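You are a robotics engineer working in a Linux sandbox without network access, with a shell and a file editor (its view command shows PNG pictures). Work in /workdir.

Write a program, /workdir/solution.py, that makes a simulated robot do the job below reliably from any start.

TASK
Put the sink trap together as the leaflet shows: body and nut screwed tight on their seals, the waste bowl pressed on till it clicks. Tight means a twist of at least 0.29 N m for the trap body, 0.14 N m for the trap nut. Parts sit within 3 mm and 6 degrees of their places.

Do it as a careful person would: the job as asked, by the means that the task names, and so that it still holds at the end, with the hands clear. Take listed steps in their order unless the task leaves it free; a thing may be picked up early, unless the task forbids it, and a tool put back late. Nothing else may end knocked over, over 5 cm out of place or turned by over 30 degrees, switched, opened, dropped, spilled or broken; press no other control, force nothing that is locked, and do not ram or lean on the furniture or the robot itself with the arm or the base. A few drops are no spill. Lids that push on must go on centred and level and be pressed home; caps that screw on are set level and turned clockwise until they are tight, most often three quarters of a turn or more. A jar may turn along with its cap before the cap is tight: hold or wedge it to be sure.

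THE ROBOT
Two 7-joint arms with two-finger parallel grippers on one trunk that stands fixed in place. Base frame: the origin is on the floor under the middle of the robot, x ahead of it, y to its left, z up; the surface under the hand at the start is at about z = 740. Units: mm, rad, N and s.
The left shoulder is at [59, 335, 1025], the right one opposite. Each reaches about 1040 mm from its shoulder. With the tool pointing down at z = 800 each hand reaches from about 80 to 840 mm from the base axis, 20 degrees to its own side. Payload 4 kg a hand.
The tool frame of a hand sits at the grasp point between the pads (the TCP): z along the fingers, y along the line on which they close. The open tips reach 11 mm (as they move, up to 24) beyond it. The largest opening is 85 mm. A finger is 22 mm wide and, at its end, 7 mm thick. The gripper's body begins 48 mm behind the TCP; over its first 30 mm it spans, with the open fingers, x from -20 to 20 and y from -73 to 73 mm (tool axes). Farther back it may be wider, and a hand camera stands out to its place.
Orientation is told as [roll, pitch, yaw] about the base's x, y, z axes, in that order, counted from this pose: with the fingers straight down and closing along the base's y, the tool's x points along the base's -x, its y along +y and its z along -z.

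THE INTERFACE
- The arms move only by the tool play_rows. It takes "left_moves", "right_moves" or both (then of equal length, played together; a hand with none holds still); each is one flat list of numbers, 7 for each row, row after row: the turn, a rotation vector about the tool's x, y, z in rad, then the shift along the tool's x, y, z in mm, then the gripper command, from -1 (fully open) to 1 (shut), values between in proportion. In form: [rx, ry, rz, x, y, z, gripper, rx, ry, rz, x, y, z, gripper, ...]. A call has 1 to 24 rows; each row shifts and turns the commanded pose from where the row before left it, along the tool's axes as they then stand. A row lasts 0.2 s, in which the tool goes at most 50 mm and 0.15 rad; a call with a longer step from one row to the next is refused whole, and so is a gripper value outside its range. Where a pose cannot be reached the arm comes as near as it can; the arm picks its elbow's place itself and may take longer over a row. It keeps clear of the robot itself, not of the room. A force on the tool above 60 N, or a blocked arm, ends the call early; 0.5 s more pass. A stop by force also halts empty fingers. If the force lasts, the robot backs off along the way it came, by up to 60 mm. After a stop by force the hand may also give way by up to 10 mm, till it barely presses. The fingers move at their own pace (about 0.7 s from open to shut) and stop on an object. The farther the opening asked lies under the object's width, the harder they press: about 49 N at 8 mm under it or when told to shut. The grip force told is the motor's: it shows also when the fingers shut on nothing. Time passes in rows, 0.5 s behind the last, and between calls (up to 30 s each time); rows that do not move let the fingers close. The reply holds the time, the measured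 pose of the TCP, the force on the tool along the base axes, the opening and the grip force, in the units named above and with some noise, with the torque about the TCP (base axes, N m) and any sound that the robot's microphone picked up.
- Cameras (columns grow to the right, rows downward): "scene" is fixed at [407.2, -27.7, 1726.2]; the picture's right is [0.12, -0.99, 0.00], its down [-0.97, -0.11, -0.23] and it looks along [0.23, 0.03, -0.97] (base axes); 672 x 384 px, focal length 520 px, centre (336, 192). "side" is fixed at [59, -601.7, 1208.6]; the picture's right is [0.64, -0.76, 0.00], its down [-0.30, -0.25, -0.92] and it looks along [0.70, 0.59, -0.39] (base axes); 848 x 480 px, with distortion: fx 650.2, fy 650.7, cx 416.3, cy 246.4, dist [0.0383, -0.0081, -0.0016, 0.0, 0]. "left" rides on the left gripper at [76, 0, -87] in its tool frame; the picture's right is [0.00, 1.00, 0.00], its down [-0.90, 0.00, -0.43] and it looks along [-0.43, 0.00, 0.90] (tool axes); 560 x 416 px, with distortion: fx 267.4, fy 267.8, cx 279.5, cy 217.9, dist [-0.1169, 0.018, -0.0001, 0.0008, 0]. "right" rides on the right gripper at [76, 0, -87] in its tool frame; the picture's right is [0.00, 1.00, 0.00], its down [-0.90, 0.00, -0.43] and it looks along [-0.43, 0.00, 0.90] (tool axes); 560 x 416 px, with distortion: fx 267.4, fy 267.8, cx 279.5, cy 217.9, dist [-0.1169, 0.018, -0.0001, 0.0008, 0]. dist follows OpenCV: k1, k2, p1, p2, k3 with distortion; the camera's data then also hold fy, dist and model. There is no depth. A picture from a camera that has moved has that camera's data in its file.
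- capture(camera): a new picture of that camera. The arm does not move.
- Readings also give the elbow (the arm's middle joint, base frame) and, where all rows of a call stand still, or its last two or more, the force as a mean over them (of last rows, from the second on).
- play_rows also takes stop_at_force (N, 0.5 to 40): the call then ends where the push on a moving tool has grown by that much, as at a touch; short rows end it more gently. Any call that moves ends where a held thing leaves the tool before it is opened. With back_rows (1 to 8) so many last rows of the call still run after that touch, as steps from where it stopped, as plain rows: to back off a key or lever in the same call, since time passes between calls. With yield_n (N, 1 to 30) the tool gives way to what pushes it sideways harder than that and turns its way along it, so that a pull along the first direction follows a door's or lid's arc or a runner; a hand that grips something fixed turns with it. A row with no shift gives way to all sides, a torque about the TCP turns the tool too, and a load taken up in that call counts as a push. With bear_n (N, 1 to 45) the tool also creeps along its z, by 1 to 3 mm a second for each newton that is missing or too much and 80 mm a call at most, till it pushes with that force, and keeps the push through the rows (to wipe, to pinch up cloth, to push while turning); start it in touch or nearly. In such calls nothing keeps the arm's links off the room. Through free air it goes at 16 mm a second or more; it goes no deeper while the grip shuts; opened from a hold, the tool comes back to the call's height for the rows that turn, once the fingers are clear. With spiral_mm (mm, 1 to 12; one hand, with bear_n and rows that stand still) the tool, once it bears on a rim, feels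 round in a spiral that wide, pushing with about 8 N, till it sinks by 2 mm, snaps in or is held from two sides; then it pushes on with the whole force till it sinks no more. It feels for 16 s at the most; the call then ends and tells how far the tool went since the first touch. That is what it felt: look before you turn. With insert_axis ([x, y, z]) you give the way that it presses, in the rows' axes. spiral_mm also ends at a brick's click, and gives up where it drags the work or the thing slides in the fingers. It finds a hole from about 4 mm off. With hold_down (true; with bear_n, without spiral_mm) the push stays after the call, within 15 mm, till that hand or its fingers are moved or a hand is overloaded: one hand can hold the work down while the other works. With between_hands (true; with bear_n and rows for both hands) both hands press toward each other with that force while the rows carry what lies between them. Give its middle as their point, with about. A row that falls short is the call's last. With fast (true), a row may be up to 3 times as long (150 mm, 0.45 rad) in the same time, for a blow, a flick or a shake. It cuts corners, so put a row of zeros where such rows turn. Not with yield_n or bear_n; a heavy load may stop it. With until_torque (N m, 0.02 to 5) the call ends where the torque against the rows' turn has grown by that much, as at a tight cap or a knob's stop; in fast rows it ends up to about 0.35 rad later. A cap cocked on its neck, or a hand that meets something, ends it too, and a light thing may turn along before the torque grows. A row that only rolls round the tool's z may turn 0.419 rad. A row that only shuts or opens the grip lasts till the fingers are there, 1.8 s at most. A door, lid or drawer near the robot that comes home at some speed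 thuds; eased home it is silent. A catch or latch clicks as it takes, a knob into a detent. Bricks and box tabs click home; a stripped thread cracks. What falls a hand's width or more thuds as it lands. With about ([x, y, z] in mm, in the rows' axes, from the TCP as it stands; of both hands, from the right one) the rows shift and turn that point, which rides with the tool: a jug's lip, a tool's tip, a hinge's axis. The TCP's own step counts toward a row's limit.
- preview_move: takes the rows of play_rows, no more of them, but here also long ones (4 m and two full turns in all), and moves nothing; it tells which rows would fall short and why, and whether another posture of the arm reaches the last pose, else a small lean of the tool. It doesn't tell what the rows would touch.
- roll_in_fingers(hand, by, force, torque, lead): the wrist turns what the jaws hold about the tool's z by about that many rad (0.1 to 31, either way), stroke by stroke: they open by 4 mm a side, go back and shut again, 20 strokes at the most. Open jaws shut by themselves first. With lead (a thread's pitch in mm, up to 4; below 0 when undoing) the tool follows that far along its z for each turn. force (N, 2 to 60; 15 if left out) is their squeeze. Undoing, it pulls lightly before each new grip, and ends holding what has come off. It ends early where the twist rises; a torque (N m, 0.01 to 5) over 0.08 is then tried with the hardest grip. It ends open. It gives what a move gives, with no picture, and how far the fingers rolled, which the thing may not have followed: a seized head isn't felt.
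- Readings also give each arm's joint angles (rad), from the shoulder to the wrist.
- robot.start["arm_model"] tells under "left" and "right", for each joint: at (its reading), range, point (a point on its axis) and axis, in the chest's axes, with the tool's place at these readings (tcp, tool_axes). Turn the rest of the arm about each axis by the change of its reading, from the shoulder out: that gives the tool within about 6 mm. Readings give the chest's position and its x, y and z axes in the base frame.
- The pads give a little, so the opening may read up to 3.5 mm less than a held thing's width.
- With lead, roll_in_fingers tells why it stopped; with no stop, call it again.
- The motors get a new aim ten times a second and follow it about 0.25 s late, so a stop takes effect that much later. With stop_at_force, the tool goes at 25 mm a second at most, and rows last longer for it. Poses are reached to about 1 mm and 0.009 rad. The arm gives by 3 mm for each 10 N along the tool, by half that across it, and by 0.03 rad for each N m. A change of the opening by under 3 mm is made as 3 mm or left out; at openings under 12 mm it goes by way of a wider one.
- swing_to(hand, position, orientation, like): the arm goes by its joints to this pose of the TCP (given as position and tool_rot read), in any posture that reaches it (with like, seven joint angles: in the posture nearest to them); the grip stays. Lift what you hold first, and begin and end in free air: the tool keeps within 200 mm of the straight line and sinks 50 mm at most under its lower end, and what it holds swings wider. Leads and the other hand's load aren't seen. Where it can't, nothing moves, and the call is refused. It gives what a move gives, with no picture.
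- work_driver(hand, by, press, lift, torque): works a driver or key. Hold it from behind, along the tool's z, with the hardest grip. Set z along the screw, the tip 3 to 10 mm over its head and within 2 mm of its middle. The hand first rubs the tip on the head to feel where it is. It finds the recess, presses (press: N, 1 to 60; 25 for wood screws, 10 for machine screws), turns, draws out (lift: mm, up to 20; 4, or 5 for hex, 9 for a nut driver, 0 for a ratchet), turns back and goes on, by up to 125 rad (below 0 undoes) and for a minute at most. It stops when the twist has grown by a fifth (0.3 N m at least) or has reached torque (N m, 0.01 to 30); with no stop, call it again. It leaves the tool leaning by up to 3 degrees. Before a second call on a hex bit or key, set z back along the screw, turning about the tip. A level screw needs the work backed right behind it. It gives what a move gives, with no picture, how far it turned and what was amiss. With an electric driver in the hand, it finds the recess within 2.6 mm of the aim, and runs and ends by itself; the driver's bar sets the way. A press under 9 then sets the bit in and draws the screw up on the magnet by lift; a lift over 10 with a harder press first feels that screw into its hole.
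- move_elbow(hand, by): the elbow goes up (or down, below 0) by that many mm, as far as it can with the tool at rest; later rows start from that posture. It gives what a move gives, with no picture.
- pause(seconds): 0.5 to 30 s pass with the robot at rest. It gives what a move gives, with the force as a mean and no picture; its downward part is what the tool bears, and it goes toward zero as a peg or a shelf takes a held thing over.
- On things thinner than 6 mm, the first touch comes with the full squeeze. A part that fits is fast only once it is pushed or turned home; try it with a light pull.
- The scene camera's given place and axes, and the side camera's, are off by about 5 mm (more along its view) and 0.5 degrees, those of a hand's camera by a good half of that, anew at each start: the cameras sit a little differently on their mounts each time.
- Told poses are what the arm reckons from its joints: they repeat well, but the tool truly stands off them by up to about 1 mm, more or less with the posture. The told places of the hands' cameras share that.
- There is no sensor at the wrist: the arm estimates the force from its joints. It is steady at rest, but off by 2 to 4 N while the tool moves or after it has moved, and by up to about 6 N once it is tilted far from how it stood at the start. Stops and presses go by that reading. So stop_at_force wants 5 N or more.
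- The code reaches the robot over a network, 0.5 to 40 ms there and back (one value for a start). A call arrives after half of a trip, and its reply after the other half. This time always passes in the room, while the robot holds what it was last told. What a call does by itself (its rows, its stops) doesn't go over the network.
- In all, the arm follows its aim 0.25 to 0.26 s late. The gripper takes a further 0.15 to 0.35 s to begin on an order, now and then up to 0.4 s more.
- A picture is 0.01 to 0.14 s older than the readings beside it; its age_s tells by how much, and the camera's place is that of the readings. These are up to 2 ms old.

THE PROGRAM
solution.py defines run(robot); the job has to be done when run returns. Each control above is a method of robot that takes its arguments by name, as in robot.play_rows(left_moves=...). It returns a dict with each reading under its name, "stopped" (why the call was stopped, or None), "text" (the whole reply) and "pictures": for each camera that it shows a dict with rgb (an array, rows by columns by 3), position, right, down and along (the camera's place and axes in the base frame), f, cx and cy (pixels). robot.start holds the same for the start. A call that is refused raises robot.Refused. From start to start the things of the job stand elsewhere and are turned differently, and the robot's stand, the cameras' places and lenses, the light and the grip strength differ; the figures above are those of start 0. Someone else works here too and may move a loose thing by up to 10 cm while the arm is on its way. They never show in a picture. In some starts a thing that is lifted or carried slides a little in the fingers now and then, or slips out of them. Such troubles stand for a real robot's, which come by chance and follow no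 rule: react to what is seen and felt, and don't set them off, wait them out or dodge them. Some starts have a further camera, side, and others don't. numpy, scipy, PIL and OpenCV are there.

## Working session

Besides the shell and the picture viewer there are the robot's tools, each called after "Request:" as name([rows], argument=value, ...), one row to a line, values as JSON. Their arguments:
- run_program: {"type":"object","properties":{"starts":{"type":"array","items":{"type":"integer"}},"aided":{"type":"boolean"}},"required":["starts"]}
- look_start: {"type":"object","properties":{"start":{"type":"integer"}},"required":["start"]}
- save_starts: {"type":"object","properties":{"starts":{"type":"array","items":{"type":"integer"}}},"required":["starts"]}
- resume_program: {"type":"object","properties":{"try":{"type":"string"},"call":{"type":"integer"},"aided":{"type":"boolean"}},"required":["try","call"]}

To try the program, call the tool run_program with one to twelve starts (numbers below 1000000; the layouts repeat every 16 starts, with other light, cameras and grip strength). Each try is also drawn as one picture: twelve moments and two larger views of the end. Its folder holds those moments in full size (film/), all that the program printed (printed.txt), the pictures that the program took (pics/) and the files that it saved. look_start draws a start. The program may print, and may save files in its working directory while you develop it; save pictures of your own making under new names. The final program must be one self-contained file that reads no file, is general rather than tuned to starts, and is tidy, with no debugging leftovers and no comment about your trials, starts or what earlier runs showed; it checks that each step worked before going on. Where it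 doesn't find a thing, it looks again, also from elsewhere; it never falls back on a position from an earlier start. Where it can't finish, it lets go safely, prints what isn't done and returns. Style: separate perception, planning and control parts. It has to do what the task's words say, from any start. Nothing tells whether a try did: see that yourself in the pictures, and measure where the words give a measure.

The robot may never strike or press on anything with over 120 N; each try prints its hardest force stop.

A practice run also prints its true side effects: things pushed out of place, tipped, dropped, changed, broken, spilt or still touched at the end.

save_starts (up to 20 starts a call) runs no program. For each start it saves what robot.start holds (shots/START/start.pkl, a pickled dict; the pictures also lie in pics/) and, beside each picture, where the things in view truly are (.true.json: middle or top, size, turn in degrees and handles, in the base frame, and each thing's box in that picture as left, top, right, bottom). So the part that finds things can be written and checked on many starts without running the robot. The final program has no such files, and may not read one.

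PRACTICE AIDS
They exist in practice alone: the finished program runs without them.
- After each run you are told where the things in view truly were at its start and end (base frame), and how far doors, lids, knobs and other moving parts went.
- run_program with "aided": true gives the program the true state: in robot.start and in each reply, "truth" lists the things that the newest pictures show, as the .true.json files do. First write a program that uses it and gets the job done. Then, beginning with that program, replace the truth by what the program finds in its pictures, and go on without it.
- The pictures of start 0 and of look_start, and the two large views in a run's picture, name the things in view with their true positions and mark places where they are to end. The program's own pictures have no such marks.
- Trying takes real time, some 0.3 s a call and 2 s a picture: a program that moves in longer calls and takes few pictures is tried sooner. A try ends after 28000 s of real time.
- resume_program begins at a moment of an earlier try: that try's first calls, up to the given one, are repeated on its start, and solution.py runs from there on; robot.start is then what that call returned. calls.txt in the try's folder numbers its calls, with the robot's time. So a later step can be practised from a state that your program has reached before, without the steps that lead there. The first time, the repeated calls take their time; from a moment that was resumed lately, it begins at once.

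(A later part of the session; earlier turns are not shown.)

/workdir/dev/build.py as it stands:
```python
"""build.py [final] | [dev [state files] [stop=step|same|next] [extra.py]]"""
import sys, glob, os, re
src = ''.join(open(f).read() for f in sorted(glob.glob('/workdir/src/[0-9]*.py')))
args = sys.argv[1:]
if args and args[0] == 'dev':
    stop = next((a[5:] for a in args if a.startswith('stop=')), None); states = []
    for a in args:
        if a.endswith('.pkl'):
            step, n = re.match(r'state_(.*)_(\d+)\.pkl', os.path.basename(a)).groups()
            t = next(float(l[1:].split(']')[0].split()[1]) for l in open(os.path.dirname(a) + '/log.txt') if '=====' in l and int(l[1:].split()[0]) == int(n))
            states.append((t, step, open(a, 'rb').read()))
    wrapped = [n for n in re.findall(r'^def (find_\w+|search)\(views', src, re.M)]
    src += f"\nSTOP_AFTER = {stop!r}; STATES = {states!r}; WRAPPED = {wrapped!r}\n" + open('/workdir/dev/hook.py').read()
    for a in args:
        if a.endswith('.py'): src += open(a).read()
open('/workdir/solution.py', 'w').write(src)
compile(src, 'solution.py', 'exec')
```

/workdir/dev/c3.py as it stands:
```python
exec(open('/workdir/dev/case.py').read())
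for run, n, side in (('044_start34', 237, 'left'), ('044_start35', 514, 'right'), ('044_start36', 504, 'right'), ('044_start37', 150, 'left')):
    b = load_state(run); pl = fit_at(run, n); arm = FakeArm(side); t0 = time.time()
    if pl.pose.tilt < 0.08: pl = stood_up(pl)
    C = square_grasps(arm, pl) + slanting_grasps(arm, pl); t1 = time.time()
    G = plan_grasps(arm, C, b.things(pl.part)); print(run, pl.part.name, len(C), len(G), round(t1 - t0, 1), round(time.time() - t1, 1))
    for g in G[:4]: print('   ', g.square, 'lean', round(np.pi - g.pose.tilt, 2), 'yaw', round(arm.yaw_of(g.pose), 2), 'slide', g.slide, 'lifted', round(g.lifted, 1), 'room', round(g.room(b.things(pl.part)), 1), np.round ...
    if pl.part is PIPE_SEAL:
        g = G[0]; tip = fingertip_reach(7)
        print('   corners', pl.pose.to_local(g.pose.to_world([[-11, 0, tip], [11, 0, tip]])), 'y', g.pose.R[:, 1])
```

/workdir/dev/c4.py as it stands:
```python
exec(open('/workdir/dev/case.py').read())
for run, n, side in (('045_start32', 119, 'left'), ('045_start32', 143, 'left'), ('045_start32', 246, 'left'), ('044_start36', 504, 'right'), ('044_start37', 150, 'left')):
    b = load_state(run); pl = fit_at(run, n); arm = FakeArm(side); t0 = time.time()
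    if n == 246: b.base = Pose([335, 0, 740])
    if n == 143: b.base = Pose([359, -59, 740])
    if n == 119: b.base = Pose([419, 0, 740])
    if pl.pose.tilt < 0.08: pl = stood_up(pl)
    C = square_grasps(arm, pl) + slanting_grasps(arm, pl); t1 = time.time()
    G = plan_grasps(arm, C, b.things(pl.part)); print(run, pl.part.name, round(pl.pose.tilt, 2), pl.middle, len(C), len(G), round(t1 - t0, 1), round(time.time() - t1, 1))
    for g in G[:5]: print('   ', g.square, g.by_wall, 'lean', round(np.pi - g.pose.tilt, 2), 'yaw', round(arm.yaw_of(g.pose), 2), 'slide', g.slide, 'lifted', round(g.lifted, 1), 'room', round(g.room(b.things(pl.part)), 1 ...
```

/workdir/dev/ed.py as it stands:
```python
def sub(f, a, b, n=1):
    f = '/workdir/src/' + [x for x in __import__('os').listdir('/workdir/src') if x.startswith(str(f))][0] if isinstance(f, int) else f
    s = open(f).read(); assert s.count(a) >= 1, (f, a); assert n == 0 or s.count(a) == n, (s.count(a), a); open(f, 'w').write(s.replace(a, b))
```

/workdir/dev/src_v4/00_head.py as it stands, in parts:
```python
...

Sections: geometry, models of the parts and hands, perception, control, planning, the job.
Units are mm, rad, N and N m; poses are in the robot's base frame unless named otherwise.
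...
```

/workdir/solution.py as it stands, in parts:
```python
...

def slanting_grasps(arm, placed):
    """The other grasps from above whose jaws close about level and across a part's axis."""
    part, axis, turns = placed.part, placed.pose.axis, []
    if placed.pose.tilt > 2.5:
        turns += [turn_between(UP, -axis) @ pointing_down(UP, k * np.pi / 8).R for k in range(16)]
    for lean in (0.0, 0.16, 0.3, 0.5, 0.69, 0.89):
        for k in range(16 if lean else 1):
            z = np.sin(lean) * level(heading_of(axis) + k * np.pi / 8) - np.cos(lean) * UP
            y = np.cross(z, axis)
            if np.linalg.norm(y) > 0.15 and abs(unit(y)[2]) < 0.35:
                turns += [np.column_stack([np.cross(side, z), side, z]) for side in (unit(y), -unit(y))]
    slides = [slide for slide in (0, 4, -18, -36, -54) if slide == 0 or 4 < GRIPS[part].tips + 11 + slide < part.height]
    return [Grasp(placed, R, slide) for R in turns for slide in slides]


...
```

```bash
cd /workdir; cat > /tmp/p1.py <<'EOF'
exec(open('/workdir/dev/ed.py').read())
sub(50, "def slanting_grasps(arm, placed):", "def slanting_grasps(placed):")
sub(55, "slanting_grasps(arm, placed)", "slanting_grasps(placed)")
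sub('/workdir/src/00_head.py', "Sections: geometry, models of the parts and hands, perception, control, planning, the job.", "Sections: geometry, models of the parts and hands, perception, control, planning, skills, the job.")
import glob
for f in sorted(glob.glob('/workdir/src/[0-9]*.py')):
    s = open(f).read().strip('\n') + '\n'
    open(f, 'w').write(s if '00_' in f else '\n\n' + s)
EOF
python3 /tmp/p1.py; sed -i 's/slanting_grasps(arm, pl)/slanting_grasps(pl)/' dev/c3.py dev/c4.py; python3 dev/build.py; python3 dev/lint.py; head -22 solution.py; cp solution.py dev/final_a.py; md5sum solution.py
```

```text
unused __matmul__
2150 lines
[] []
"""Assemble the sink trap with two arms.

Sections: geometry, models of the parts and hands, perception, control, planning, skills, the job.
Units are mm, rad, N and N m; poses are in the robot's base frame unless named otherwise.
"""
import copy
import re
from collections import namedtuple
from functools import lru_cache

import cv2
import numpy as np
from scipy.spatial.transform import Rotation


# ======================================================================================
# Geometry
# ======================================================================================

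UP = np.array([0.0, 0.0, 1.0])
FINGERS_DOWN = np.diag([-1.0, 1.0, -1.0])

cf969ef88c11d773aeaa0a653da7882a  solution.py
```

Request:
run_program(starts=[100,101,102,103,104,105,106,107,108,109,110,111], aided=false)

```text
start 100: the program ran to its end; ended at 873 s after 501 calls; force stops 0; side effects: none; picture: runs/055_start100/film.png
truly, at the start (base frame, mm): trap cup middle [622.0, 25.0, 767.0], turned -168.0 degrees; cup seal middle [619.0, 204.0, 754.0], turned -77.0 degrees; dip pipe middle [720.0, 213.0, 794.0], turned -77.0 degrees; pipe seal middle [598.0, 297.0, 755.0], turned -77.0 degrees; waste strainer middle [686.0, -174.0, 752.0], turned -91.0 degrees; waste stopper middle [589.0, -267.0, 760.0], turned -91.0 degrees; trap body middle [691.0, 303.0, 781.0], turned -77.0 degrees; trap nut middle [590.0, -171.0, 755.0], turned -91.0 degrees; waste bowl middle [685.0, -266.0, 765.0], turned -91.0 degrees; parts tray middle [655.0, 261.0, 746.0], turned -77.0 degrees; parts tray middle [638.0, -220.0, 746.0], turned -91.0 degrees
truly, at the end (base frame, mm): trap cup middle [420.0, -1.0, 767.0], turned -177.0 degrees; cup seal middle [420.0, -1.0, 779.0], turned -87.0 degrees; dip pipe middle [419.0, 0.0, 861.0], turned -77.0 degrees; pipe seal middle [420.0, -1.0, 858.0], turned -73.0 degrees; waste strainer middle [419.0, 0.0, 932.0], turned -91.0 degrees; waste stopper middle [419.0, 0.0, 942.0], turned -84.0 degrees; trap body middle [420.0, -14.0, 818.0], turned -89.0 degrees; trap nut middle [420.0, -1.0, 854.0], turned -90.0 degrees; waste bowl middle [419.0, 0.0, 916.0], turned -95.0 degrees; parts tray middle [638.0, -220.0, 746.0], turned -91.0 degrees; parts tray middle [655.0, 261.0, 746.0], turned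 -77.0 degrees
The trap body is tight: 0.76 N m.
The trap nut is tight: 0.56 N m.
fit stopper: the waste stopper is no longer where it was
The trap is put together.

start 101: the program ran to its end; ended at 941 s after 528 calls; force stops 0; side effects: none; picture: runs/055_start101/film.png
truly, at the start (base frame, mm): trap cup middle [596.0, -35.0, 767.0], turned -6.0 degrees; cup seal middle [600.0, 167.0, 754.0], turned -86.0 degrees; dip pipe middle [700.0, 161.0, 794.0], turned -86.0 degrees; pipe seal middle [592.0, 263.0, 755.0], turned -86.0 degrees; waste strainer middle [687.0, -202.0, 752.0], turned -90.0 degrees; waste stopper middle [590.0, -295.0, 760.0], turned -90.0 degrees; trap body middle [685.0, 254.0, 781.0], turned -86.0 degrees; trap nut middle [591.0, -199.0, 755.0], turned -90.0 degrees; waste bowl middle [686.0, -294.0, 765.0], turned -90.0 degrees; parts tray middle [638.0, -248.0, 746.0], turned -90.0 degrees; parts tray middle [644.0, 219.0, 746.0], turned -86.0 degrees; leaflet middle [891.0, 137.0, 873.0], turned -83.0 degrees
truly, at the end (base frame, mm): trap cup middle [420.0, 1.0, 767.0], turned -10.0 degrees; cup seal middle [420.0, 2.0, 779.0], turned -89.0 degrees; dip pipe middle [419.0, 1.0, 861.0], turned -90.0 degrees; pipe seal middle [420.0, 0.0, 858.0], turned -90.0 degrees; waste strainer middle [420.0, 1.0, 932.0], turned -90.0 degrees; waste stopper middle [420.0, 2.0, 942.0], turned -90.0 degrees; trap body middle [420.0, -13.0, 818.0], turned -90.0 degrees; trap nut middle [420.0, 1.0, 854.0], turned -90.0 degrees; waste bowl middle [419.0, 1.0, 916.0], turned -90.0 degrees; parts tray middle [638.0, -248.0, 746.0], turned -90.0 degrees; parts tray middle [644.0, 218.0, 746.0], turned -86.0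 degrees
fit body: the trap body slipped out of the fingers
The trap body is tight: 0.55 N m.
fit pipe seal: the pipe seal slipped out of the fingers
The trap nut is tight: 0.29 N m.
The trap is put together.

start 102: the program ran to its end; ended at 874 s after 494 calls; force stops 0; side effects: none; picture: runs/055_start102/film.png
truly, at the start (base frame, mm): trap cup middle [566.0, -140.0, 767.0], turned -15.0 degrees; cup seal middle [618.0, 75.0, 754.0], turned -78.0 degrees; dip pipe middle [719.0, 83.0, 794.0], turned -78.0 degrees; pipe seal middle [597.0, 169.0, 755.0], turned -78.0 degrees; waste strainer middle [687.0, -304.0, 752.0], turned -81.0 degrees; waste stopper middle [607.0, -412.0, 760.0], turned -81.0 degrees; trap body middle [690.0, 173.0, 781.0], turned -78.0 degrees; trap nut middle [592.0, -317.0, 755.0], turned -81.0 degrees; waste bowl middle [701.0, -395.0, 765.0], turned -81.0 degrees; parts tray middle [654.0, 132.0, 746.0], turned -78.0 degrees; parts tray middle [647.0, -357.0, 746.0], turned -81.0 degrees
truly, at the end (base frame, mm): trap cup middle [417.0, 3.0, 767.0], turned -24.0 degrees; cup seal middle [418.0, 2.0, 779.0], turned -88.0 degrees; dip pipe middle [417.0, 4.0, 861.0], turned -80.0 degrees; pipe seal middle [417.0, 3.0, 858.0], turned -79.0 degrees; waste strainer middle [418.0, 4.0, 932.0], turned -81.0 degrees; waste stopper middle [418.0, 5.0, 942.0], turned -81.0 degrees; trap body middle [418.0, -10.0, 818.0], turned -89.0 degrees; trap nut middle [417.0, 3.0, 854.0], turned -90.0 degrees; waste bowl middle [417.0, 4.0, 916.0], turned -79.0 degrees; parts tray middle [647.0, -357.0, 746.0], turned -81.0 degrees; parts tray middle [655.0, 132.0, 746.0], turned -78.0 degrees
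The trap body is tight: 0.67 N m.
fit nut: the trap nut is not tight yet
The trap nut is tight: 0.42 N m.
The trap is put together.

start 103: the program ran to its end; ended at 836 s after 481 calls; force stops 0; side effects: none; picture: runs/055_start103/film.png
truly, at the start (base frame, mm): trap cup middle [543.0, 25.0, 767.0], turned -78.0 degrees; cup seal middle [597.0, 174.0, 754.0], turned -105.0 degrees; dip pipe middle [691.0, 135.0, 794.0], turned -105.0 degrees; pipe seal middle [622.0, 266.0, 755.0], turned -105.0 degrees; waste strainer middle [683.0, -179.0, 752.0], turned -90.0 degrees; waste stopper middle [587.0, -273.0, 760.0], turned -90.0 degrees; trap body middle [707.0, 228.0, 781.0], turned -105.0 degrees; trap nut middle [587.0, -177.0, 755.0], turned -90.0 degrees; waste bowl middle [683.0, -271.0, 765.0], turned -90.0 degrees; parts tray middle [635.0, -225.0, 746.0], turned -90.0 degrees; parts tray middle [656.0, 208.0, 746.0], turned -105.0 degrees
truly, at the end (base frame, mm): trap cup middle [419.0, 1.0, 767.0], turned -61.0 degrees; cup seal middle [420.0, 2.0, 779.0], turned -85.0 degrees; dip pipe middle [420.0, 2.0, 861.0], turned -106.0 degrees; pipe seal middle [420.0, 1.0, 858.0], turned -106.0 degrees; waste strainer middle [420.0, 2.0, 932.0], turned -90.0 degrees; waste stopper middle [420.0, 3.0, 942.0], turned -90.0 degrees; trap body middle [420.0, -12.0, 818.0], turned -90.0 degrees; trap nut middle [419.0, 1.0, 854.0], turned -94.0 degrees; waste bowl middle [420.0, 2.0, 916.0], turned -90.0 degrees; parts tray middle [635.0, -225.0, 746.0], turned -90.0 degrees; parts tray middle [656.0, 208.0, 746.0], turned -105.0 degrees
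The trap body is tight: 0.56 N m.
The trap nut is tight: 0.63 N m.
The trap is put together.

start 104: the program ran to its end; ended at 604 s after 401 calls; force stops 15, the hardest at 98 N; side effects: trap body is still touched; trap pipe seal is still touched; picture: runs/055_start104/film.png
truly, at the start (base frame, mm): trap cup middle [632.0, -28.0, 767.0], turned -149.0 degrees; cup seal middle [571.0, 190.0, 754.0], turned -109.0 degrees; dip pipe middle [662.0, 145.0, 794.0], turned -109.0 degrees; pipe seal middle [602.0, 281.0, 755.0], turned -109.0 degrees; waste strainer middle [678.0, -196.0, 752.0], turned -85.0 degrees; waste stopper middle [590.0, -297.0, 760.0], turned -85.0 degrees; trap body middle [684.0, 237.0, 781.0], turned -109.0 degrees; trap nut middle [582.0, -201.0, 755.0], turned -85.0 degrees; waste bowl middle [686.0, -287.0, 765.0], turned -85.0 degrees; parts tray middle [634.0, -245.0, 746.0], turned -85.0 degrees; parts tray middle [632.0, 220.0, 746.0], turned -109.0 degrees
truly, at the end (base frame, mm): trap cup middle [377.0, 272.0, 767.0], turned -128.0 degrees; cup seal middle [378.0, 272.0, 779.0], turned -87.0 degrees; dip pipe middle [377.0, 271.0, 861.0], turned -113.0 degrees; pipe seal middle [377.0, 270.0, 858.0], turned -113.0 degrees; waste strainer middle [678.0, -196.0, 752.0], turned -85.0 degrees; waste stopper middle [590.0, -297.0, 760.0], turned -85.0 degrees; trap body middle [376.0, 258.0, 818.0], turned -91.0 degrees; trap nut middle [582.0, -201.0, 755.0], turned -85.0 degrees; waste bowl middle [686.0, -287.0, 765.0], turned -85.0 degrees; parts tray middle [634.0, -245.0, 746.0], turned -85.0 degrees; parts tray middle [632.0, 220.0, 746.0], turned -109.0 degrees
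now the measured one
fit pipe seal: the left arm was stopped: stopped in row 5 (left hand): the force on the tool passed its limit at 96 N (the readings are from after the stop); the commanded pose is now the measured one
fit pipe seal: the left arm was stopped: stopped in row 5 (left hand): the force on the tool passed its limit at 98 N (the readings are from after the stop); the commanded pose is now the measured one
fit pipe seal: the left arm was stopped: stopped in row 5 (left hand): the force on the tool passed its limit at 88 N (the readings are from after the stop); the commanded pose is now the measured one
fit pipe seal: the left arm was stopped: stopped in row 5 (left hand): the force on the tool passed its limit at 89 N (the readings are from after the stop); the commanded pose is now the measured one
stand clear: the left arm was stopped: stopped in row 5 (left hand): the force on the tool passed its limit at 96 N (the readings are from after the stop); the commanded pose is now the measured one
stand clear: the left arm was stopped: stopped in row 5 (left hand): the force on the tool passed its limit at 82 N (the readings are from after the stop); the commanded pose is now the measured one
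stand clear: the left arm was stopped: stopped in row 5 (left hand): the force on the tool passed its limit at 92 N (the readings are from after the stop); the commanded pose is now the measured one
stand clear: the left arm was stopped: stopped in row 5 (left hand): the force on the tool passed its limit at 96 N (the readings are from after the stop); the commanded pose is now the measured one
stand clear: the left arm was stopped: stopped in row 5 (left hand): the force on the tool passed its limit at 86 N (the readings are from after the stop); the commanded pose is now the measured one
stand clear: the left arm was stopped: stopped in row 5 (left hand): the force on the tool passed its limit at 73 N (the readings are from after the stop); the commanded pose is now the measured one
stand clear: the left arm was stopped: stopped in row 5 (left hand): the force on the tool passed its limit at 98 N (the readings are from after the stop); the commanded pose is now the measured one
stand clear: the left arm was stopped: stopped in row 5 (left hand): the force on the tool passed its limit at 83 N (the readings are from after the stop); the commanded pose is now the measured one
Not done: fit pipe seal, fit nut, fit bowl, fit strainer, fit stopper, stand clear

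start 105: the program ran to its end; ended at 968 s after 553 calls; force stops 0; side effects: none; picture: runs/055_start105/film.png
truly, at the start (base frame, mm): trap cup middle [587.0, 71.0, 767.0], turned 73.0 degrees; cup seal middle [547.0, 267.0, 754.0], turned -77.0 degrees; dip pipe middle [648.0, 276.0, 794.0], turned -77.0 degrees; pipe seal middle [526.0, 361.0, 755.0], turned -77.0 degrees; waste strainer middle [636.0, -116.0, 752.0], turned -97.0 degrees; waste stopper middle [529.0, -198.0, 760.0], turned -97.0 degrees; trap body middle [619.0, 366.0, 781.0], turned -77.0 degrees; trap nut middle [541.0, -102.0, 755.0], turned -97.0 degrees; waste bowl middle [625.0, -208.0, 765.0], turned -97.0 degrees; parts tray middle [583.0, 325.0, 746.0], turned -77.0 degrees; parts tray middle [583.0, -156.0, 746.0], turned -97.0 degrees
truly, at the end (base frame, mm): trap cup middle [437.0, 209.0, 771.0], turned 1.0 degrees; cup seal middle [436.0, 198.0, 769.0], turned 179.0 degrees; dip pipe middle [436.0, 115.0, 763.0], turned 177.0 degrees; pipe seal middle [435.0, 78.0, 760.0], turned 165.0 degrees; waste strainer middle [636.0, -116.0, 752.0], turned -97.0 degrees; waste stopper middle [529.0, -198.0, 760.0], turned -97.0 degrees; trap body middle [423.0, 159.0, 764.0], turned 179.0 degrees; trap nut middle [541.0, -102.0, 755.0], turned -97.0 degrees; waste bowl middle [625.0, -208.0, 765.0], turned -97.0 degrees; parts tray middle [583.0, 325.0, 746.0], turned -77.0 degrees; parts tray middle [583.0, -156.0, 746.0], turned -97.0 degrees; leaflet middle [848.0, 158.0, 873.0], turned -83.0 degrees
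The trap body is tight: 0.63 N m.
fit pipe seal: the pipe seal does not go down to its seat
fit pipe seal: the pipe seal slipped out of the fingers
fit pipe seal: the trap is not where it was
fit pipe seal: the trap is not where it was
fit pipe seal: the trap is not where it was
fit pipe seal: the trap is not where it was
fit pipe seal: the trap is not where it was
fit pipe seal: the trap is not where it was
Not done: fit pipe seal, fit nut, fit bowl, fit strainer, fit stopper, stand clear

start 106: the program ran to its end; ended at 851 s after 494 calls; force stops 0; side effects: none; picture: runs/055_start106/film.png
truly, at the start (base frame, mm): trap cup middle [583.0, 48.0, 767.0], turned 84.0 degrees; cup seal middle [600.0, 189.0, 754.0], turned -98.0 degrees; dip pipe middle [697.0, 161.0, 794.0], turned -98.0 degrees; pipe seal middle [614.0, 284.0, 755.0], turned -98.0 degrees; waste strainer middle [682.0, -200.0, 752.0], turned -84.0 degrees; waste stopper middle [597.0, -304.0, 760.0], turned -84.0 degrees; trap body middle [703.0, 255.0, 781.0], turned -98.0 degrees; trap nut middle [587.0, -208.0, 755.0], turned -84.0 degrees; waste bowl middle [693.0, -291.0, 765.0], turned -84.0 degrees; parts tray middle [655.0, 229.0, 746.0], turned -98.0 degrees; parts tray middle [640.0, -251.0, 746.0], turned -84.0 degrees
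truly, at the end (base frame, mm): trap cup middle [421.0, 0.0, 767.0], turned 96.0 degrees; cup seal middle [422.0, -1.0, 779.0], turned -85.0 degrees; dip pipe middle [421.0, 0.0, 861.0], turned -97.0 degrees; pipe seal middle [422.0, 0.0, 858.0], turned -96.0 degrees; waste strainer middle [422.0, 0.0, 932.0], turned -82.0 degrees; waste stopper middle [422.0, 1.0, 942.0], turned -83.0 degrees; trap body middle [422.0, -14.0, 818.0], turned -88.0 degrees; trap nut middle [421.0, 0.0, 854.0], turned -82.0 degrees; waste bowl middle [421.0, 0.0, 916.0], turned -81.0 degrees; parts tray middle [640.0, -251.0, 746.0], turned -84.0 degrees; parts tray middle [655.0, 229.0, 746.0], turned -98.0 degrees
The trap body is tight: 0.64 N m.
The trap nut is tight: 0.47 N m.
The trap is put together.

start 107: the program ran to its end; ended at 1554 s after 845 calls; force stops 0; side effects: none; picture: runs/055_start107/film.png
truly, at the start (base frame, mm): trap cup middle [652.0, 49.0, 767.0], turned -21.0 degrees; cup seal middle [647.0, 170.0, 754.0], turned -95.0 degrees; dip pipe middle [745.0, 147.0, 794.0], turned -95.0 degrees; pipe seal middle [655.0, 265.0, 755.0], turned -95.0 degrees; waste strainer middle [738.0, -168.0, 752.0], turned -84.0 degrees; waste stopper middle [652.0, -271.0, 760.0], turned -84.0 degrees; trap body middle [746.0, 242.0, 781.0], turned -95.0 degrees; trap nut middle [642.0, -175.0, 755.0], turned -84.0 degrees; waste bowl middle [747.0, -259.0, 765.0], turned -84.0 degrees; parts tray middle [695.0, -218.0, 746.0], turned -84.0 degrees
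truly, at the end (base frame, mm): trap cup middle [423.0, -7.0, 767.0], turned -10.0 degrees; cup seal middle [423.0, -7.0, 779.0], turned -87.0 degrees; dip pipe middle [423.0, -8.0, 861.0], turned -93.0 degrees; pipe seal middle [422.0, -3.0, 908.0], turned -110.0 degrees; waste strainer middle [738.0, -168.0, 752.0], turned -84.0 degrees; waste stopper middle [652.0, -271.0, 760.0], turned -84.0 degrees; trap body middle [423.0, -21.0, 818.0], turned -87.0 degrees; trap nut middle [642.0, -175.0, 755.0], turned -84.0 degrees; waste bowl middle [747.0, -259.0, 765.0], turned -84.0 degrees; parts tray middle [695.0, -218.0, 746.0], turned -84.0 degrees; parts tray middle [699.0, 213.0, 746.0], turned -95.0 degrees
set out cup: the trap cup is no longer where it was
The trap body is tight: 0.58 N m.
fit pipe seal: the pipe seal does not sit on the trap as it should
fit pipe seal: the pipe seal was not found
fit pipe seal: the pipe seal was not found
fit pipe seal: the pipe seal was not found
fit pipe seal: the pipe seal was not found
fit pipe seal: the pipe seal was not found
fit pipe seal: the pipe seal was not found
fit pipe seal: the pipe seal was not found
Not done: fit pipe seal, fit nut, fit bowl, fit strainer, fit stopper, stand clear

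start 108: the program ran to its end; ended at 835 s after 486 calls; force stops 0; side effects: none; picture: runs/055_start108/film.png
truly, at the start (base frame, mm): trap cup middle [613.0, 17.0, 767.0], turned 59.0 degrees; cup seal middle [576.0, 193.0, 754.0], turned -109.0 degrees; dip pipe middle [666.0, 146.0, 794.0], turned -109.0 degrees; pipe seal middle [608.0, 283.0, 755.0], turned -109.0 degrees; waste strainer middle [693.0, -211.0, 752.0], turned -103.0 degrees; waste stopper middle [579.0, -282.0, 760.0], turned -103.0 degrees; trap body middle [690.0, 238.0, 781.0], turned -109.0 degrees; trap nut middle [600.0, -188.0, 755.0], turned -103.0 degrees; waste bowl middle [673.0, -301.0, 765.0], turned -103.0 degrees; parts tray middle [637.0, -245.0, 746.0], turned -103.0 degrees; parts tray middle [638.0, 222.0, 746.0], turned -109.0 degrees
truly, at the end (base frame, mm): trap cup middle [419.0, -1.0, 767.0], turned 80.0 degrees; cup seal middle [419.0, 0.0, 779.0], turned -83.0 degrees; dip pipe middle [419.0, 0.0, 861.0], turned -110.0 degrees; pipe seal middle [419.0, -1.0, 858.0], turned -112.0 degrees; waste strainer middle [420.0, 0.0, 932.0], turned -102.0 degrees; waste stopper middle [420.0, 1.0, 943.0], turned -102.0 degrees; trap body middle [419.0, -14.0, 818.0], turned -89.0 degrees; trap nut middle [419.0, -1.0, 854.0], turned -113.0 degrees; waste bowl middle [419.0, 0.0, 916.0], turned -102.0 degrees; parts tray middle [638.0, 222.0, 746.0], turned -109.0 degrees; parts tray middle [637.0, -245.0, 746.0], turned -103.0 degrees
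set out cup: the trap cup is no longer where it was
The trap body is tight: 0.60 N m.
The trap nut is tight: 0.42 N m.
The trap is put together.

start 109: the program ran to its end; ended at 869 s after 515 calls; force stops 0; side effects: none; picture: runs/055_start109/film.png
truly, at the start (base frame, mm): trap cup middle [571.0, 38.0, 767.0], turned -63.0 degrees; cup seal middle [585.0, 184.0, 754.0], turned -87.0 degrees; dip pipe middle [686.0, 176.0, 794.0], turned -87.0 degrees; pipe seal middle [580.0, 280.0, 755.0], turned -87.0 degrees; waste strainer middle [683.0, -179.0, 752.0], turned -90.0 degrees; waste stopper middle [587.0, -273.0, 760.0], turned -90.0 degrees; trap body middle [672.0, 270.0, 781.0], turned -87.0 degrees; trap nut middle [587.0, -177.0, 755.0], turned -90.0 degrees; waste bowl middle [683.0, -271.0, 765.0], turned -90.0 degrees; parts tray middle [635.0, -225.0, 746.0], turned -90.0 degrees; parts tray middle [630.0, 235.0, 746.0], turned -87.0 degrees
truly, at the end (base frame, mm): trap cup middle [423.0, 0.0, 767.0], turned -63.0 degrees; cup seal middle [424.0, 0.0, 779.0], turned -86.0 degrees; dip pipe middle [423.0, 0.0, 861.0], turned -88.0 degrees; pipe seal middle [424.0, -1.0, 858.0], turned -89.0 degrees; waste strainer middle [423.0, 0.0, 932.0], turned -90.0 degrees; waste stopper middle [424.0, 0.0, 942.0], turned -90.0 degrees; trap body middle [424.0, -14.0, 818.0], turned -89.0 degrees; trap nut middle [423.0, 0.0, 854.0], turned -126.0 degrees; waste bowl middle [423.0, 0.0, 916.0], turned -90.0 degrees; parts tray middle [630.0, 235.0, 746.0], turned -87.0 degrees; parts tray middle [635.0, -225.0, 746.0], turned -90.0 degrees
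set out cup: the trap cup is no longer where it was
The trap body is tight: 0.53 N m.
The trap nut is tight: 0.42 N m.
The trap is put together.

start 110: the program ran to its end; ended at 941 s after 521 calls; force stops 0; side effects: none; picture: runs/055_start110/film.png
truly, at the start (base frame, mm): trap cup middle [617.0, 65.0, 767.0], turned -12.0 degrees; cup seal middle [637.0, 274.0, 754.0], turned -105.0 degrees; dip pipe middle [730.0, 235.0, 794.0], turned -105.0 degrees; pipe seal middle [661.0, 367.0, 755.0], turned -105.0 degrees; waste strainer middle [731.0, -65.0, 752.0], turned -80.0 degrees; waste stopper middle [654.0, -174.0, 760.0], turned -80.0 degrees; trap body middle [746.0, 329.0, 781.0], turned -105.0 degrees; trap nut middle [636.0, -80.0, 755.0], turned -80.0 degrees; waste bowl middle [748.0, -155.0, 765.0], turned -80.0 degrees; parts tray middle [692.0, -118.0, 746.0], turned -80.0 degrees; parts tray middle [696.0, 308.0, 746.0], turned -105.0 degrees
truly, at the end (base frame, mm): trap cup middle [421.0, 0.0, 767.0], turned 6.0 degrees; cup seal middle [421.0, -1.0, 779.0], turned -87.0 degrees; dip pipe middle [421.0, 1.0, 861.0], turned -104.0 degrees; pipe seal middle [422.0, 0.0, 858.0], turned -103.0 degrees; waste strainer middle [421.0, 0.0, 932.0], turned -79.0 degrees; waste stopper middle [421.0, 1.0, 942.0], turned -79.0 degrees; trap body middle [421.0, -13.0, 818.0], turned -90.0 degrees; trap nut middle [421.0, 0.0, 854.0], turned -119.0 degrees; waste bowl middle [421.0, 1.0, 916.0], turned 101.0 degrees; parts tray middle [696.0, 308.0, 746.0], turned -105.0 degrees; parts tray middle [692.0, -118.0, 746.0], turned -80.0 degrees
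The trap body is tight: 0.60 N m.
The trap nut is tight: 0.73 N m.
fit bowl: the waste bowl is no longer where it was
fit bowl: the waste bowl is no longer where it was
fit bowl: the waste bowl is no longer where it was
The trap is put together.

start 111: the program ran to its end; ended at 784 s after 453 calls; force stops 0; side effects: none; picture: runs/055_start111/film.png
truly, at the start (base frame, mm): trap cup middle [616.0, -132.0, 767.0], turned 102.0 degrees; cup seal middle [538.0, 93.0, 754.0], turned -109.0 degrees; dip pipe middle [628.0, 47.0, 794.0], turned -109.0 degrees; pipe seal middle [569.0, 183.0, 755.0], turned -109.0 degrees; waste strainer middle [642.0, -299.0, 752.0], turned -85.0 degrees; waste stopper middle [553.0, -401.0, 760.0], turned -85.0 degrees; trap body middle [651.0, 139.0, 781.0], turned -109.0 degrees; trap nut middle [546.0, -305.0, 755.0], turned -85.0 degrees; waste bowl middle [649.0, -391.0, 765.0], turned -85.0 degrees; parts tray middle [599.0, 123.0, 746.0], turned -109.0 degrees; parts tray middle [597.0, -349.0, 746.0], turned -85.0 degrees; leaflet middle [855.0, -105.0, 873.0], turned -85.0 degrees
truly, at the end (base frame, mm): trap cup middle [420.0, 1.0, 767.0], turned 127.0 degrees; cup seal middle [421.0, 1.0, 779.0], turned -81.0 degrees; dip pipe middle [421.0, 1.0, 861.0], turned -107.0 degrees; pipe seal middle [421.0, 0.0, 858.0], turned -107.0 degrees; waste strainer middle [420.0, 1.0, 932.0], turned -85.0 degrees; waste stopper middle [421.0, 2.0, 943.0], turned -85.0 degrees; trap body middle [422.0, -13.0, 818.0], turned -85.0 degrees; trap nut middle [420.0, 1.0, 854.0], turned -84.0 degrees; waste bowl middle [421.0, 1.0, 916.0], turned -84.0 degrees; parts tray middle [597.0, -349.0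, 746.0], turned -85.0 degrees; parts tray middle [599.0, 123.0, 746.0], turned -109.0 degrees; leaflet middle [855.0, -105.0, 873.0], turned -85.0 degrees
The trap body is tight: 0.57 N m.
The trap nut is tight: 0.51 N m.
The trap is put together.
```

```bash
cd /workdir; for s in 104 105 107; do echo == $s; ls runs/055_start$s; ls runs/055_start$s/pics | wc -l; cut -c1-200 runs/055_start$s/printed.txt | head -12; done; ls runs/055_start104/pics | tail -60 | tr '\n' ' '
```

```text
== 104
calls.txt
film
film.png
pics
printed.txt
solution.py
166
The trap body is tight: 0.58 N m.
fit pipe seal: the pipe seal does not go down to its seat
fit pipe seal: the left arm was stopped: stopped in row 19 (left hand): the force on the tool passed its limit at 65 N (the readings are from after the stop); the commanded pose is now the measured on
fit pipe seal: the left arm was stopped: stopped in row 5 (left hand): the force on the tool passed its limit at 83 N (the readings are from after the stop); the commanded pose is now the measured one
fit pipe seal: the left arm was stopped: stopped in row 5 (left hand): the force on the tool passed its limit at 89 N (the readings are from after the stop); the commanded pose is now the measured one
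fit pipe seal: the left arm was stopped: stopped in row 5 (left hand): the force on the tool passed its limit at 96 N (the readings are from after the stop); the commanded pose is now the measured one
fit pipe seal: the left arm was stopped: stopped in row 5 (left hand): the force on the tool passed its limit at 98 N (the readings are from after the stop); the commanded pose is now the measured one
fit pipe seal: the left arm was stopped: stopped in row 5 (left hand): the force on the tool passed its limit at 88 N (the readings are from after the stop); the commanded pose is now the measured one
fit pipe seal: the left arm was stopped: stopped in row 5 (left hand): the force on the tool passed its limit at 89 N (the readings are from after the stop); the commanded pose is now the measured one
stand clear: the left arm was stopped: stopped in row 5 (left hand): the force on the tool passed its limit at 96 N (the readings are from after the stop); the commanded pose is now the measured one
stand clear: the left arm was stopped: stopped in row 5 (left hand): the force on the tool passed its limit at 82 N (the readings are from after the stop); the commanded pose is now the measured one
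stand clear: the left arm was stopped: stopped in row 5 (left hand): the force on the tool passed its limit at 92 N (the readings are from after the stop); the commanded pose is now the measured one
== 105
calls.txt
film
film.png
pics
printed.txt
solution.py
288
The trap body is tight: 0.63 N m.
fit pipe seal: the pipe seal does not go down to its seat
fit pipe seal: the pipe seal slipped out of the fingers
fit pipe seal: the trap is not where it was
fit pipe seal: the trap is not where it was
fit pipe seal: the trap is not where it was
fit pipe seal: the trap is not where it was
fit pipe seal: the trap is not where it was
fit pipe seal: the trap is not where it was
Not done: fit pipe seal, fit nut, fit bowl, fit strainer, fit stopper, stand clear
== 107
calls.txt
film
film.png
pics
printed.txt
solution.py
558
set out cup: the trap cup is no longer where it was
The trap body is tight: 0.58 N m.
fit pipe seal: the pipe seal does not sit on the trap as it should
fit pipe seal: the pipe seal was not found
fit pipe seal: the pipe seal was not found
fit pipe seal: the pipe seal was not found
fit pipe seal: the pipe seal was not found
fit pipe seal: the pipe seal was not found
fit pipe seal: the pipe seal was not found
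fit pipe seal: the pipe seal was not found
Not done: fit pipe seal, fit nut, fit bowl, fit strainer, fit stopper, stand clear
258_left.json 258_left.png 259_right.json 259_right.png 270_left.json 270_left.png 271_right.json 271_right.png 276_left.json 276_left.png 281_left.json 281_left.png 289_left.json 289_left.png 290_right.json 290_right.png 292_left.json 292_left.png 293_right.json 293_right.png 299_left.json 299_left.png 300_right.json 300_right.png 304_left.json 304_left.png 309_left.json 309_left.png 316_left.json 316_left.png 317_right.json 317_right.png 326_left.json 326_left.png 327_right.json 327_right.png 331_left.json 331_left.png 332_right.json 332_right.png 348_left.json 348_left.png 349_right.json 349_right.png 362_left.json 362_left.png 363_right.json 363_right.png 376_left.json 376_left.png 377_right.json 377_right.png 388_left.json 388_left.png 389_right.json 389_right.png 404_left.json 404_left.png 405_right.json 405_right.png 
```

View /workdir/runs/055_start104/film.png

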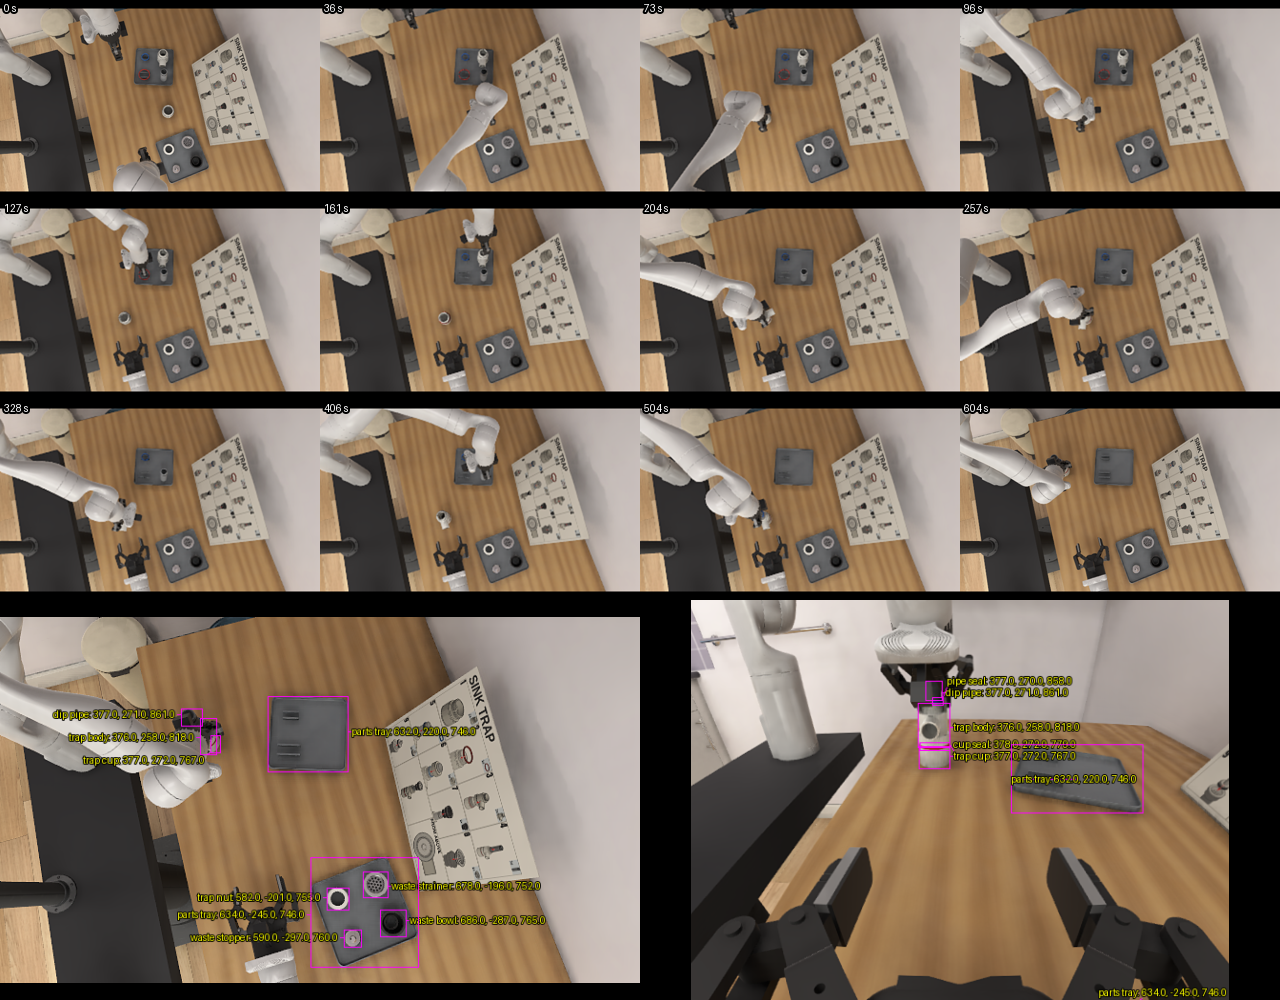

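```bash
cd /workdir; cat runs/055_start104/pics/332_right.json; echo; for s in 104 105 107; do echo == $s; awk '$1>=285 && $1<=470' runs/055_start$s/calls.txt | awk '{printf "%s:%s:%s ", $1,$2,substr($4,1,4)}' | cut -c1-2200; echo; ls runs/055_start$s/pics | grep png | awk -F_ '$1>=285 && $1<470' | tr '\n' ' '; done
```

```text
{"position": [422.0, -189.5, 948.5], "right": [1.0, -0.001, 0.0038], "down": [0.0026, -0.5606, -0.8282], "along": [0.0029, 0.8282, -0.5606], "f": 267.4, "cx": 279.5, "cy": 217.9, "fy": 267.8, "dist": [-0.1169, 0.018, -0.0001, 0.0008, 0], "model": "radial", "age_s": 0.022}
== 104
285:452.4:play 286:453.2:play 287:453.9:play 288:453.9:capt 289:453.9:capt 290:456.2:play 291:457.3:play 292:458.6:play 293:458.6:capt 294:458.6:capt 295:460.3:play 296:461.0:play 297:462.3:play 298:464.7:play 299:467.2:play 300:469.7:play 301:472.2:play 302:474.7:play 303:477.2:play 304:478.9:play 305:479.4:play 306:480.4:play 307:481.4:play 308:482.4:play 309:482.4:capt 310:482.4:capt 311:484.1:play 312:484.8:play 313:485.7:play 314:488.2:play 315:490.7:play 316:493.2:play 317:495.7:play 318:498.2:play 319:499.1:play 320:500.0:play 321:501.1:play 322:502.2:play 323:502.2:capt 324:502.2:capt 325:503.9:play 326:504.9:play 327:507.3:play 328:509.8:play 329:512.3:play 330:514.8:play 331:516.4:play 332:517.5:play 333:518.4:play 334:519.5:play 335:520.4:play 336:520.4:capt 337:520.4:capt 338:522.2:play 339:523.3:play 340:525.7:play 341:528.2:play 342:531.2:play 343:533.5:play 344:534.5:play 345:535.6:play 346:536.7:play 347:536.7:capt 348:536.7:capt 349:538.5:play 350:539.2:play 351:540.1:play 352:542.5:play 353:545.0:play 354:546.5:play 355:547.4:play 356:548.3:play 357:549.4:play 358:550.3:play 359:551.2:play 360:551.9:play 361:552.8:play 362:553.5:play 363:553.5:capt 364:553.5:capt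 365:555.3:prev 366:556.6:play 367:561.5:play 368:562.6:play 369:563.3:play 370:564.8:play 371:566.8:play 372:568.3:play 373:572.6:play 374:573.5:play 375:574.9:play 376:575.8:play 377:577.2:play 378:578.1:play 379:579.4:play 380:580.3:play 381:581.7:play 382:582.6:play 383:584.0:play 384:584.9:play 385:586.3:play 386:587.2:play 387:588.5:play 388:589.4:play 389:590.8:play 390:591.7:play 391:593.1:play 392:594.0:play 393:595.3:play 394:596.2:play 395:597.6:play 396:598.5:play 397:599.9:play 398:600.8:play 399:602.1:play 400:603.0:play 401:604.4:play 

289_left.png 290_right.png 292_left.png 293_right.png 299_left.png 300_right.png 304_left.png 309_left.png 316_left.png 317_right.png 326_left.png 327_right.png 331_left.png 332_right.png 348_left.png 349_right.png 362_left.png 363_right.png 376_left.png 377_right.png 388_left.png 389_right.png 404_left.png 405_right.png == 105
285:469.1:capt 286:469.2:capt 287:471.3:play 288:472.6:play 289:473.4:play 290:474.1:play 291:474.9:play 292:476.7:play 293:479.2:play 294:481.8:play 295:484.3:play 296:486.9:play 297:489.4:play 298:490.5:play 299:491.7:play 300:492.6:play 301:493.8:play 302:494.7:play 303:494.8:capt 304:494.8:capt 305:496.5:play 306:497.5:play 307:499.8:play 308:502.4:play 309:504.9:play 310:507.4:play 311:510.0:play 312:511.1:play 313:512.2:play 314:513.1:play 315:514.3:play 316:515.2:play 317:515.2:capt 318:515.3:capt 319:517.1:play 320:518.0:play 321:518.7:play 322:519.5:play 323:520.2:play 324:522.8:play 325:525.4:play 326:527.9:play 327:530.5:play 328:531.6:play 329:532.6:play 330:533.5:play 331:534.6:play 332:535.6:play 333:535.6:capt 334:535.6:capt 335:537.5:play 336:538.4:play 337:540.8:play 338:543.3:play 339:545.8:play 340:547.0:play 341:548.0:play 342:549.0:play 343:550.1:play 344:550.2:capt 345:550.2:capt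 346:552.0:play 347:553.0:play 348:553.7:play 349:554.5:play 350:555.2:play 351:555.9:play 352:556.9:play 353:557.6:play 354:560.0:play 355:562.5:play 356:563.7:play 357:564.8:play 358:565.8:play 359:566.9:play 360:567.9:play 361:568.8:play 362:569.5:play 363:570.3:play 364:570.3:capt 365:570.4:capt 366:572.2:prev 367:573.6:play 368:578.5:play 369:579.7:play 370:580.4:play 371:581.9:play 372:583.6:play 373:585.1:play 374:589.5:play 375:591.8:play 376:592.8:play 377:593.7:play 378:594.8:play 379:596.2:play 380:599.3:play 381:602.5:play 382:602.5:capt 383:604.3:play 384:604.3:capt 385:605.7:play 386:605.7:capt 387:612.7:play 388:613.6:swin 389:615.5:play 390:618.9:swin 391:620.6:play 392:620.7:capt 393:622.5:play 394:622.5:capt 395:624.3:play 396:624.3:capt 397:626.1:play 398:626.1:capt 399:628.9:play 400:628.9:capt 401:631.7:play 402:631.7:capt 403:634.5:play 404:634.5:capt 405:637.3:play 406:637.3:capt 407:641.3:play 408:641.3:capt 409:645.3:play 410:645.4:capt 411:647.5:play 412:647.5:capt 413:649.7:play 414:649.7:capt 415:652.1:play 416:652.1:capt 417:654.5:play 418:654.5:capt 419:687.1:play 420:689.6:play 421:689.6:capt 422:693.4:play 423:693.5:capt 424:696.0:play 425:696.1:capt 426:704.0:play 427:704.0:capt 428:704.2:capt 429:704.3:capt 430:710.7:play 431:712.2:

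288_left.png 289_right.png 292_left.png 293_right.png 298_left.png 299_right.png 303_left.png 308_left.png 315_left.png 316_right.png 319_left.png 320_right.png 325_left.png 326_right.png 344_left.png 345_right.png 358_left.png 359_right.png 375_left.png 376_right.png 387_left.png 388_right.png 407_left.png 408_right.png 426_left.png 428_left.png 430_left.png 437_left.png 439_right.png 441_left.png 443_right.png 445_left.png 447_right.png 449_left.png 451_right.png 453_left.png 456_right.png 458_left.png 460_right.png 462_left.png 464_right.png 468_left.png == 107
285:472.5:play 286:472.6:capt 287:472.9:prev 288:474.0:play 289:474.9:play 290:479.1:play 291:479.1:capt 292:479.9:play 293:481.4:play 294:482.8:play 295:484.1:play 296:487.3:play 297:490.3:play 298:490.3:capt 299:490.4:capt 300:492.3:play 301:493.1:play 302:493.8:play 303:494.5:play 304:494.6:capt 305:494.6:capt 306:497.3:play 307:498.4:play 308:499.8:play 309:499.8:capt 310:499.9:capt 311:501.6:play 312:502.4:play 313:503.7:play 314:504.4:play 315:505.2:play 316:505.9:play 317:508.2:play 318:510.8:play 319:513.3:play 320:515.8:play 321:518.4:play 322:520.9:play 323:522.4:play 324:523.3:play 325:524.5:play 326:525.6:play 327:525.6:capt 328:525.7:capt 329:527.4:play 330:528.2:play 331:529.1:play 332:532.0:play 333:534.5:play 334:537.1:play 335:539.6:play 336:542.1:play 337:543.3:play 338:544.7:play 339:545.7:play 340:546.8:play 341:547.9:play 342:548.0:capt 343:548.0:capt 344:549.8:play 345:550.8:play 346:553.6:play 347:556.2:play 348:558.7:play 349:561.3:play 350:562.4:play 351:563.9:play 352:564.8:play 353:565.9:play 354:567.1:play 355:567.1:capt 356:567.1:capt 357:568.8:play 358:569.7:play 359:570.6:play 360:571.6:play 361:571.6:capt 362:571.7:capt 363:574.4:play 364:577.8:swin 365:579.5:play 366:580.9:play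 367:582.8:play 368:582.9:capt 369:585.5:play 370:585.5:capt 371:588.1:play 372:588.1:capt 373:596.4:play 374:597.2:swin 375:599.0:play 376:600.0:swin 377:601.7:play 378:601.8:capt 379:603.5:play 380:603.6:capt 381:605.3:play 382:605.4:capt 383:607.1:play 384:607.2:capt 385:609.8:play 386:609.8:capt 387:612.6:play 388:612.6:capt 389:615.5:play 390:615.5:capt 391:618.3:play 392:618.3:capt 393:622.3:play 394:622.3:capt 395:626.3:play 396:626.4:capt 397:628.5:play 398:628.5:capt 399:630.7:play 400:630.8:capt 401:633.1:play 402:633.1:capt 403:635.5:play 404:635.6:capt 405:668.1:play 406:673.5:play 407:673.5:capt 408:675.3:play 409:675.3:capt 410:676.7:play 411:676.7:capt 412:681.2:play 413:681.3:capt 414:683.0:play 415:683.1:capt 416:684.4:play 417:684.5:capt 418:689.2:play 419:689.2:capt 420:691.0:play 421:691.0:capt 422:692.4:play 423:692.4:capt 424:696.4:play 425:697.1:play 426:698.0:play 427:698.8:play 428:700.9:play 429:705.3:swin 430:707.2:play 431:711.3:

291_left.png 292_right.png 297_left.png 302_left.png 312_left.png 313_right.png 315_left.png 316_right.png 321_left.png 322_right.png 325_left.png 330_left.png 337_left.png 338_right.png 344_left.png 345_right.png 349_left.png 350_right.png 368_left.png 369_right.png 384_left.png 385_right.png 397_left.png 398_right.png 403_left.png 404_right.png 411_left.png 413_left.png 415_left.png 421_left.png 423_right.png 426_left.png 428_right.png 430_left.png 432_right.png 434_left.png 436_right.png 438_left.png 440_right.png 442_left.png 444_right.png 446_left.png 448_right.png 452_left.png 454_left.png 456_left.png 458_left.png 460_left.png 462_left.png 464_left.png 466_left.png 468_left.png 
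```

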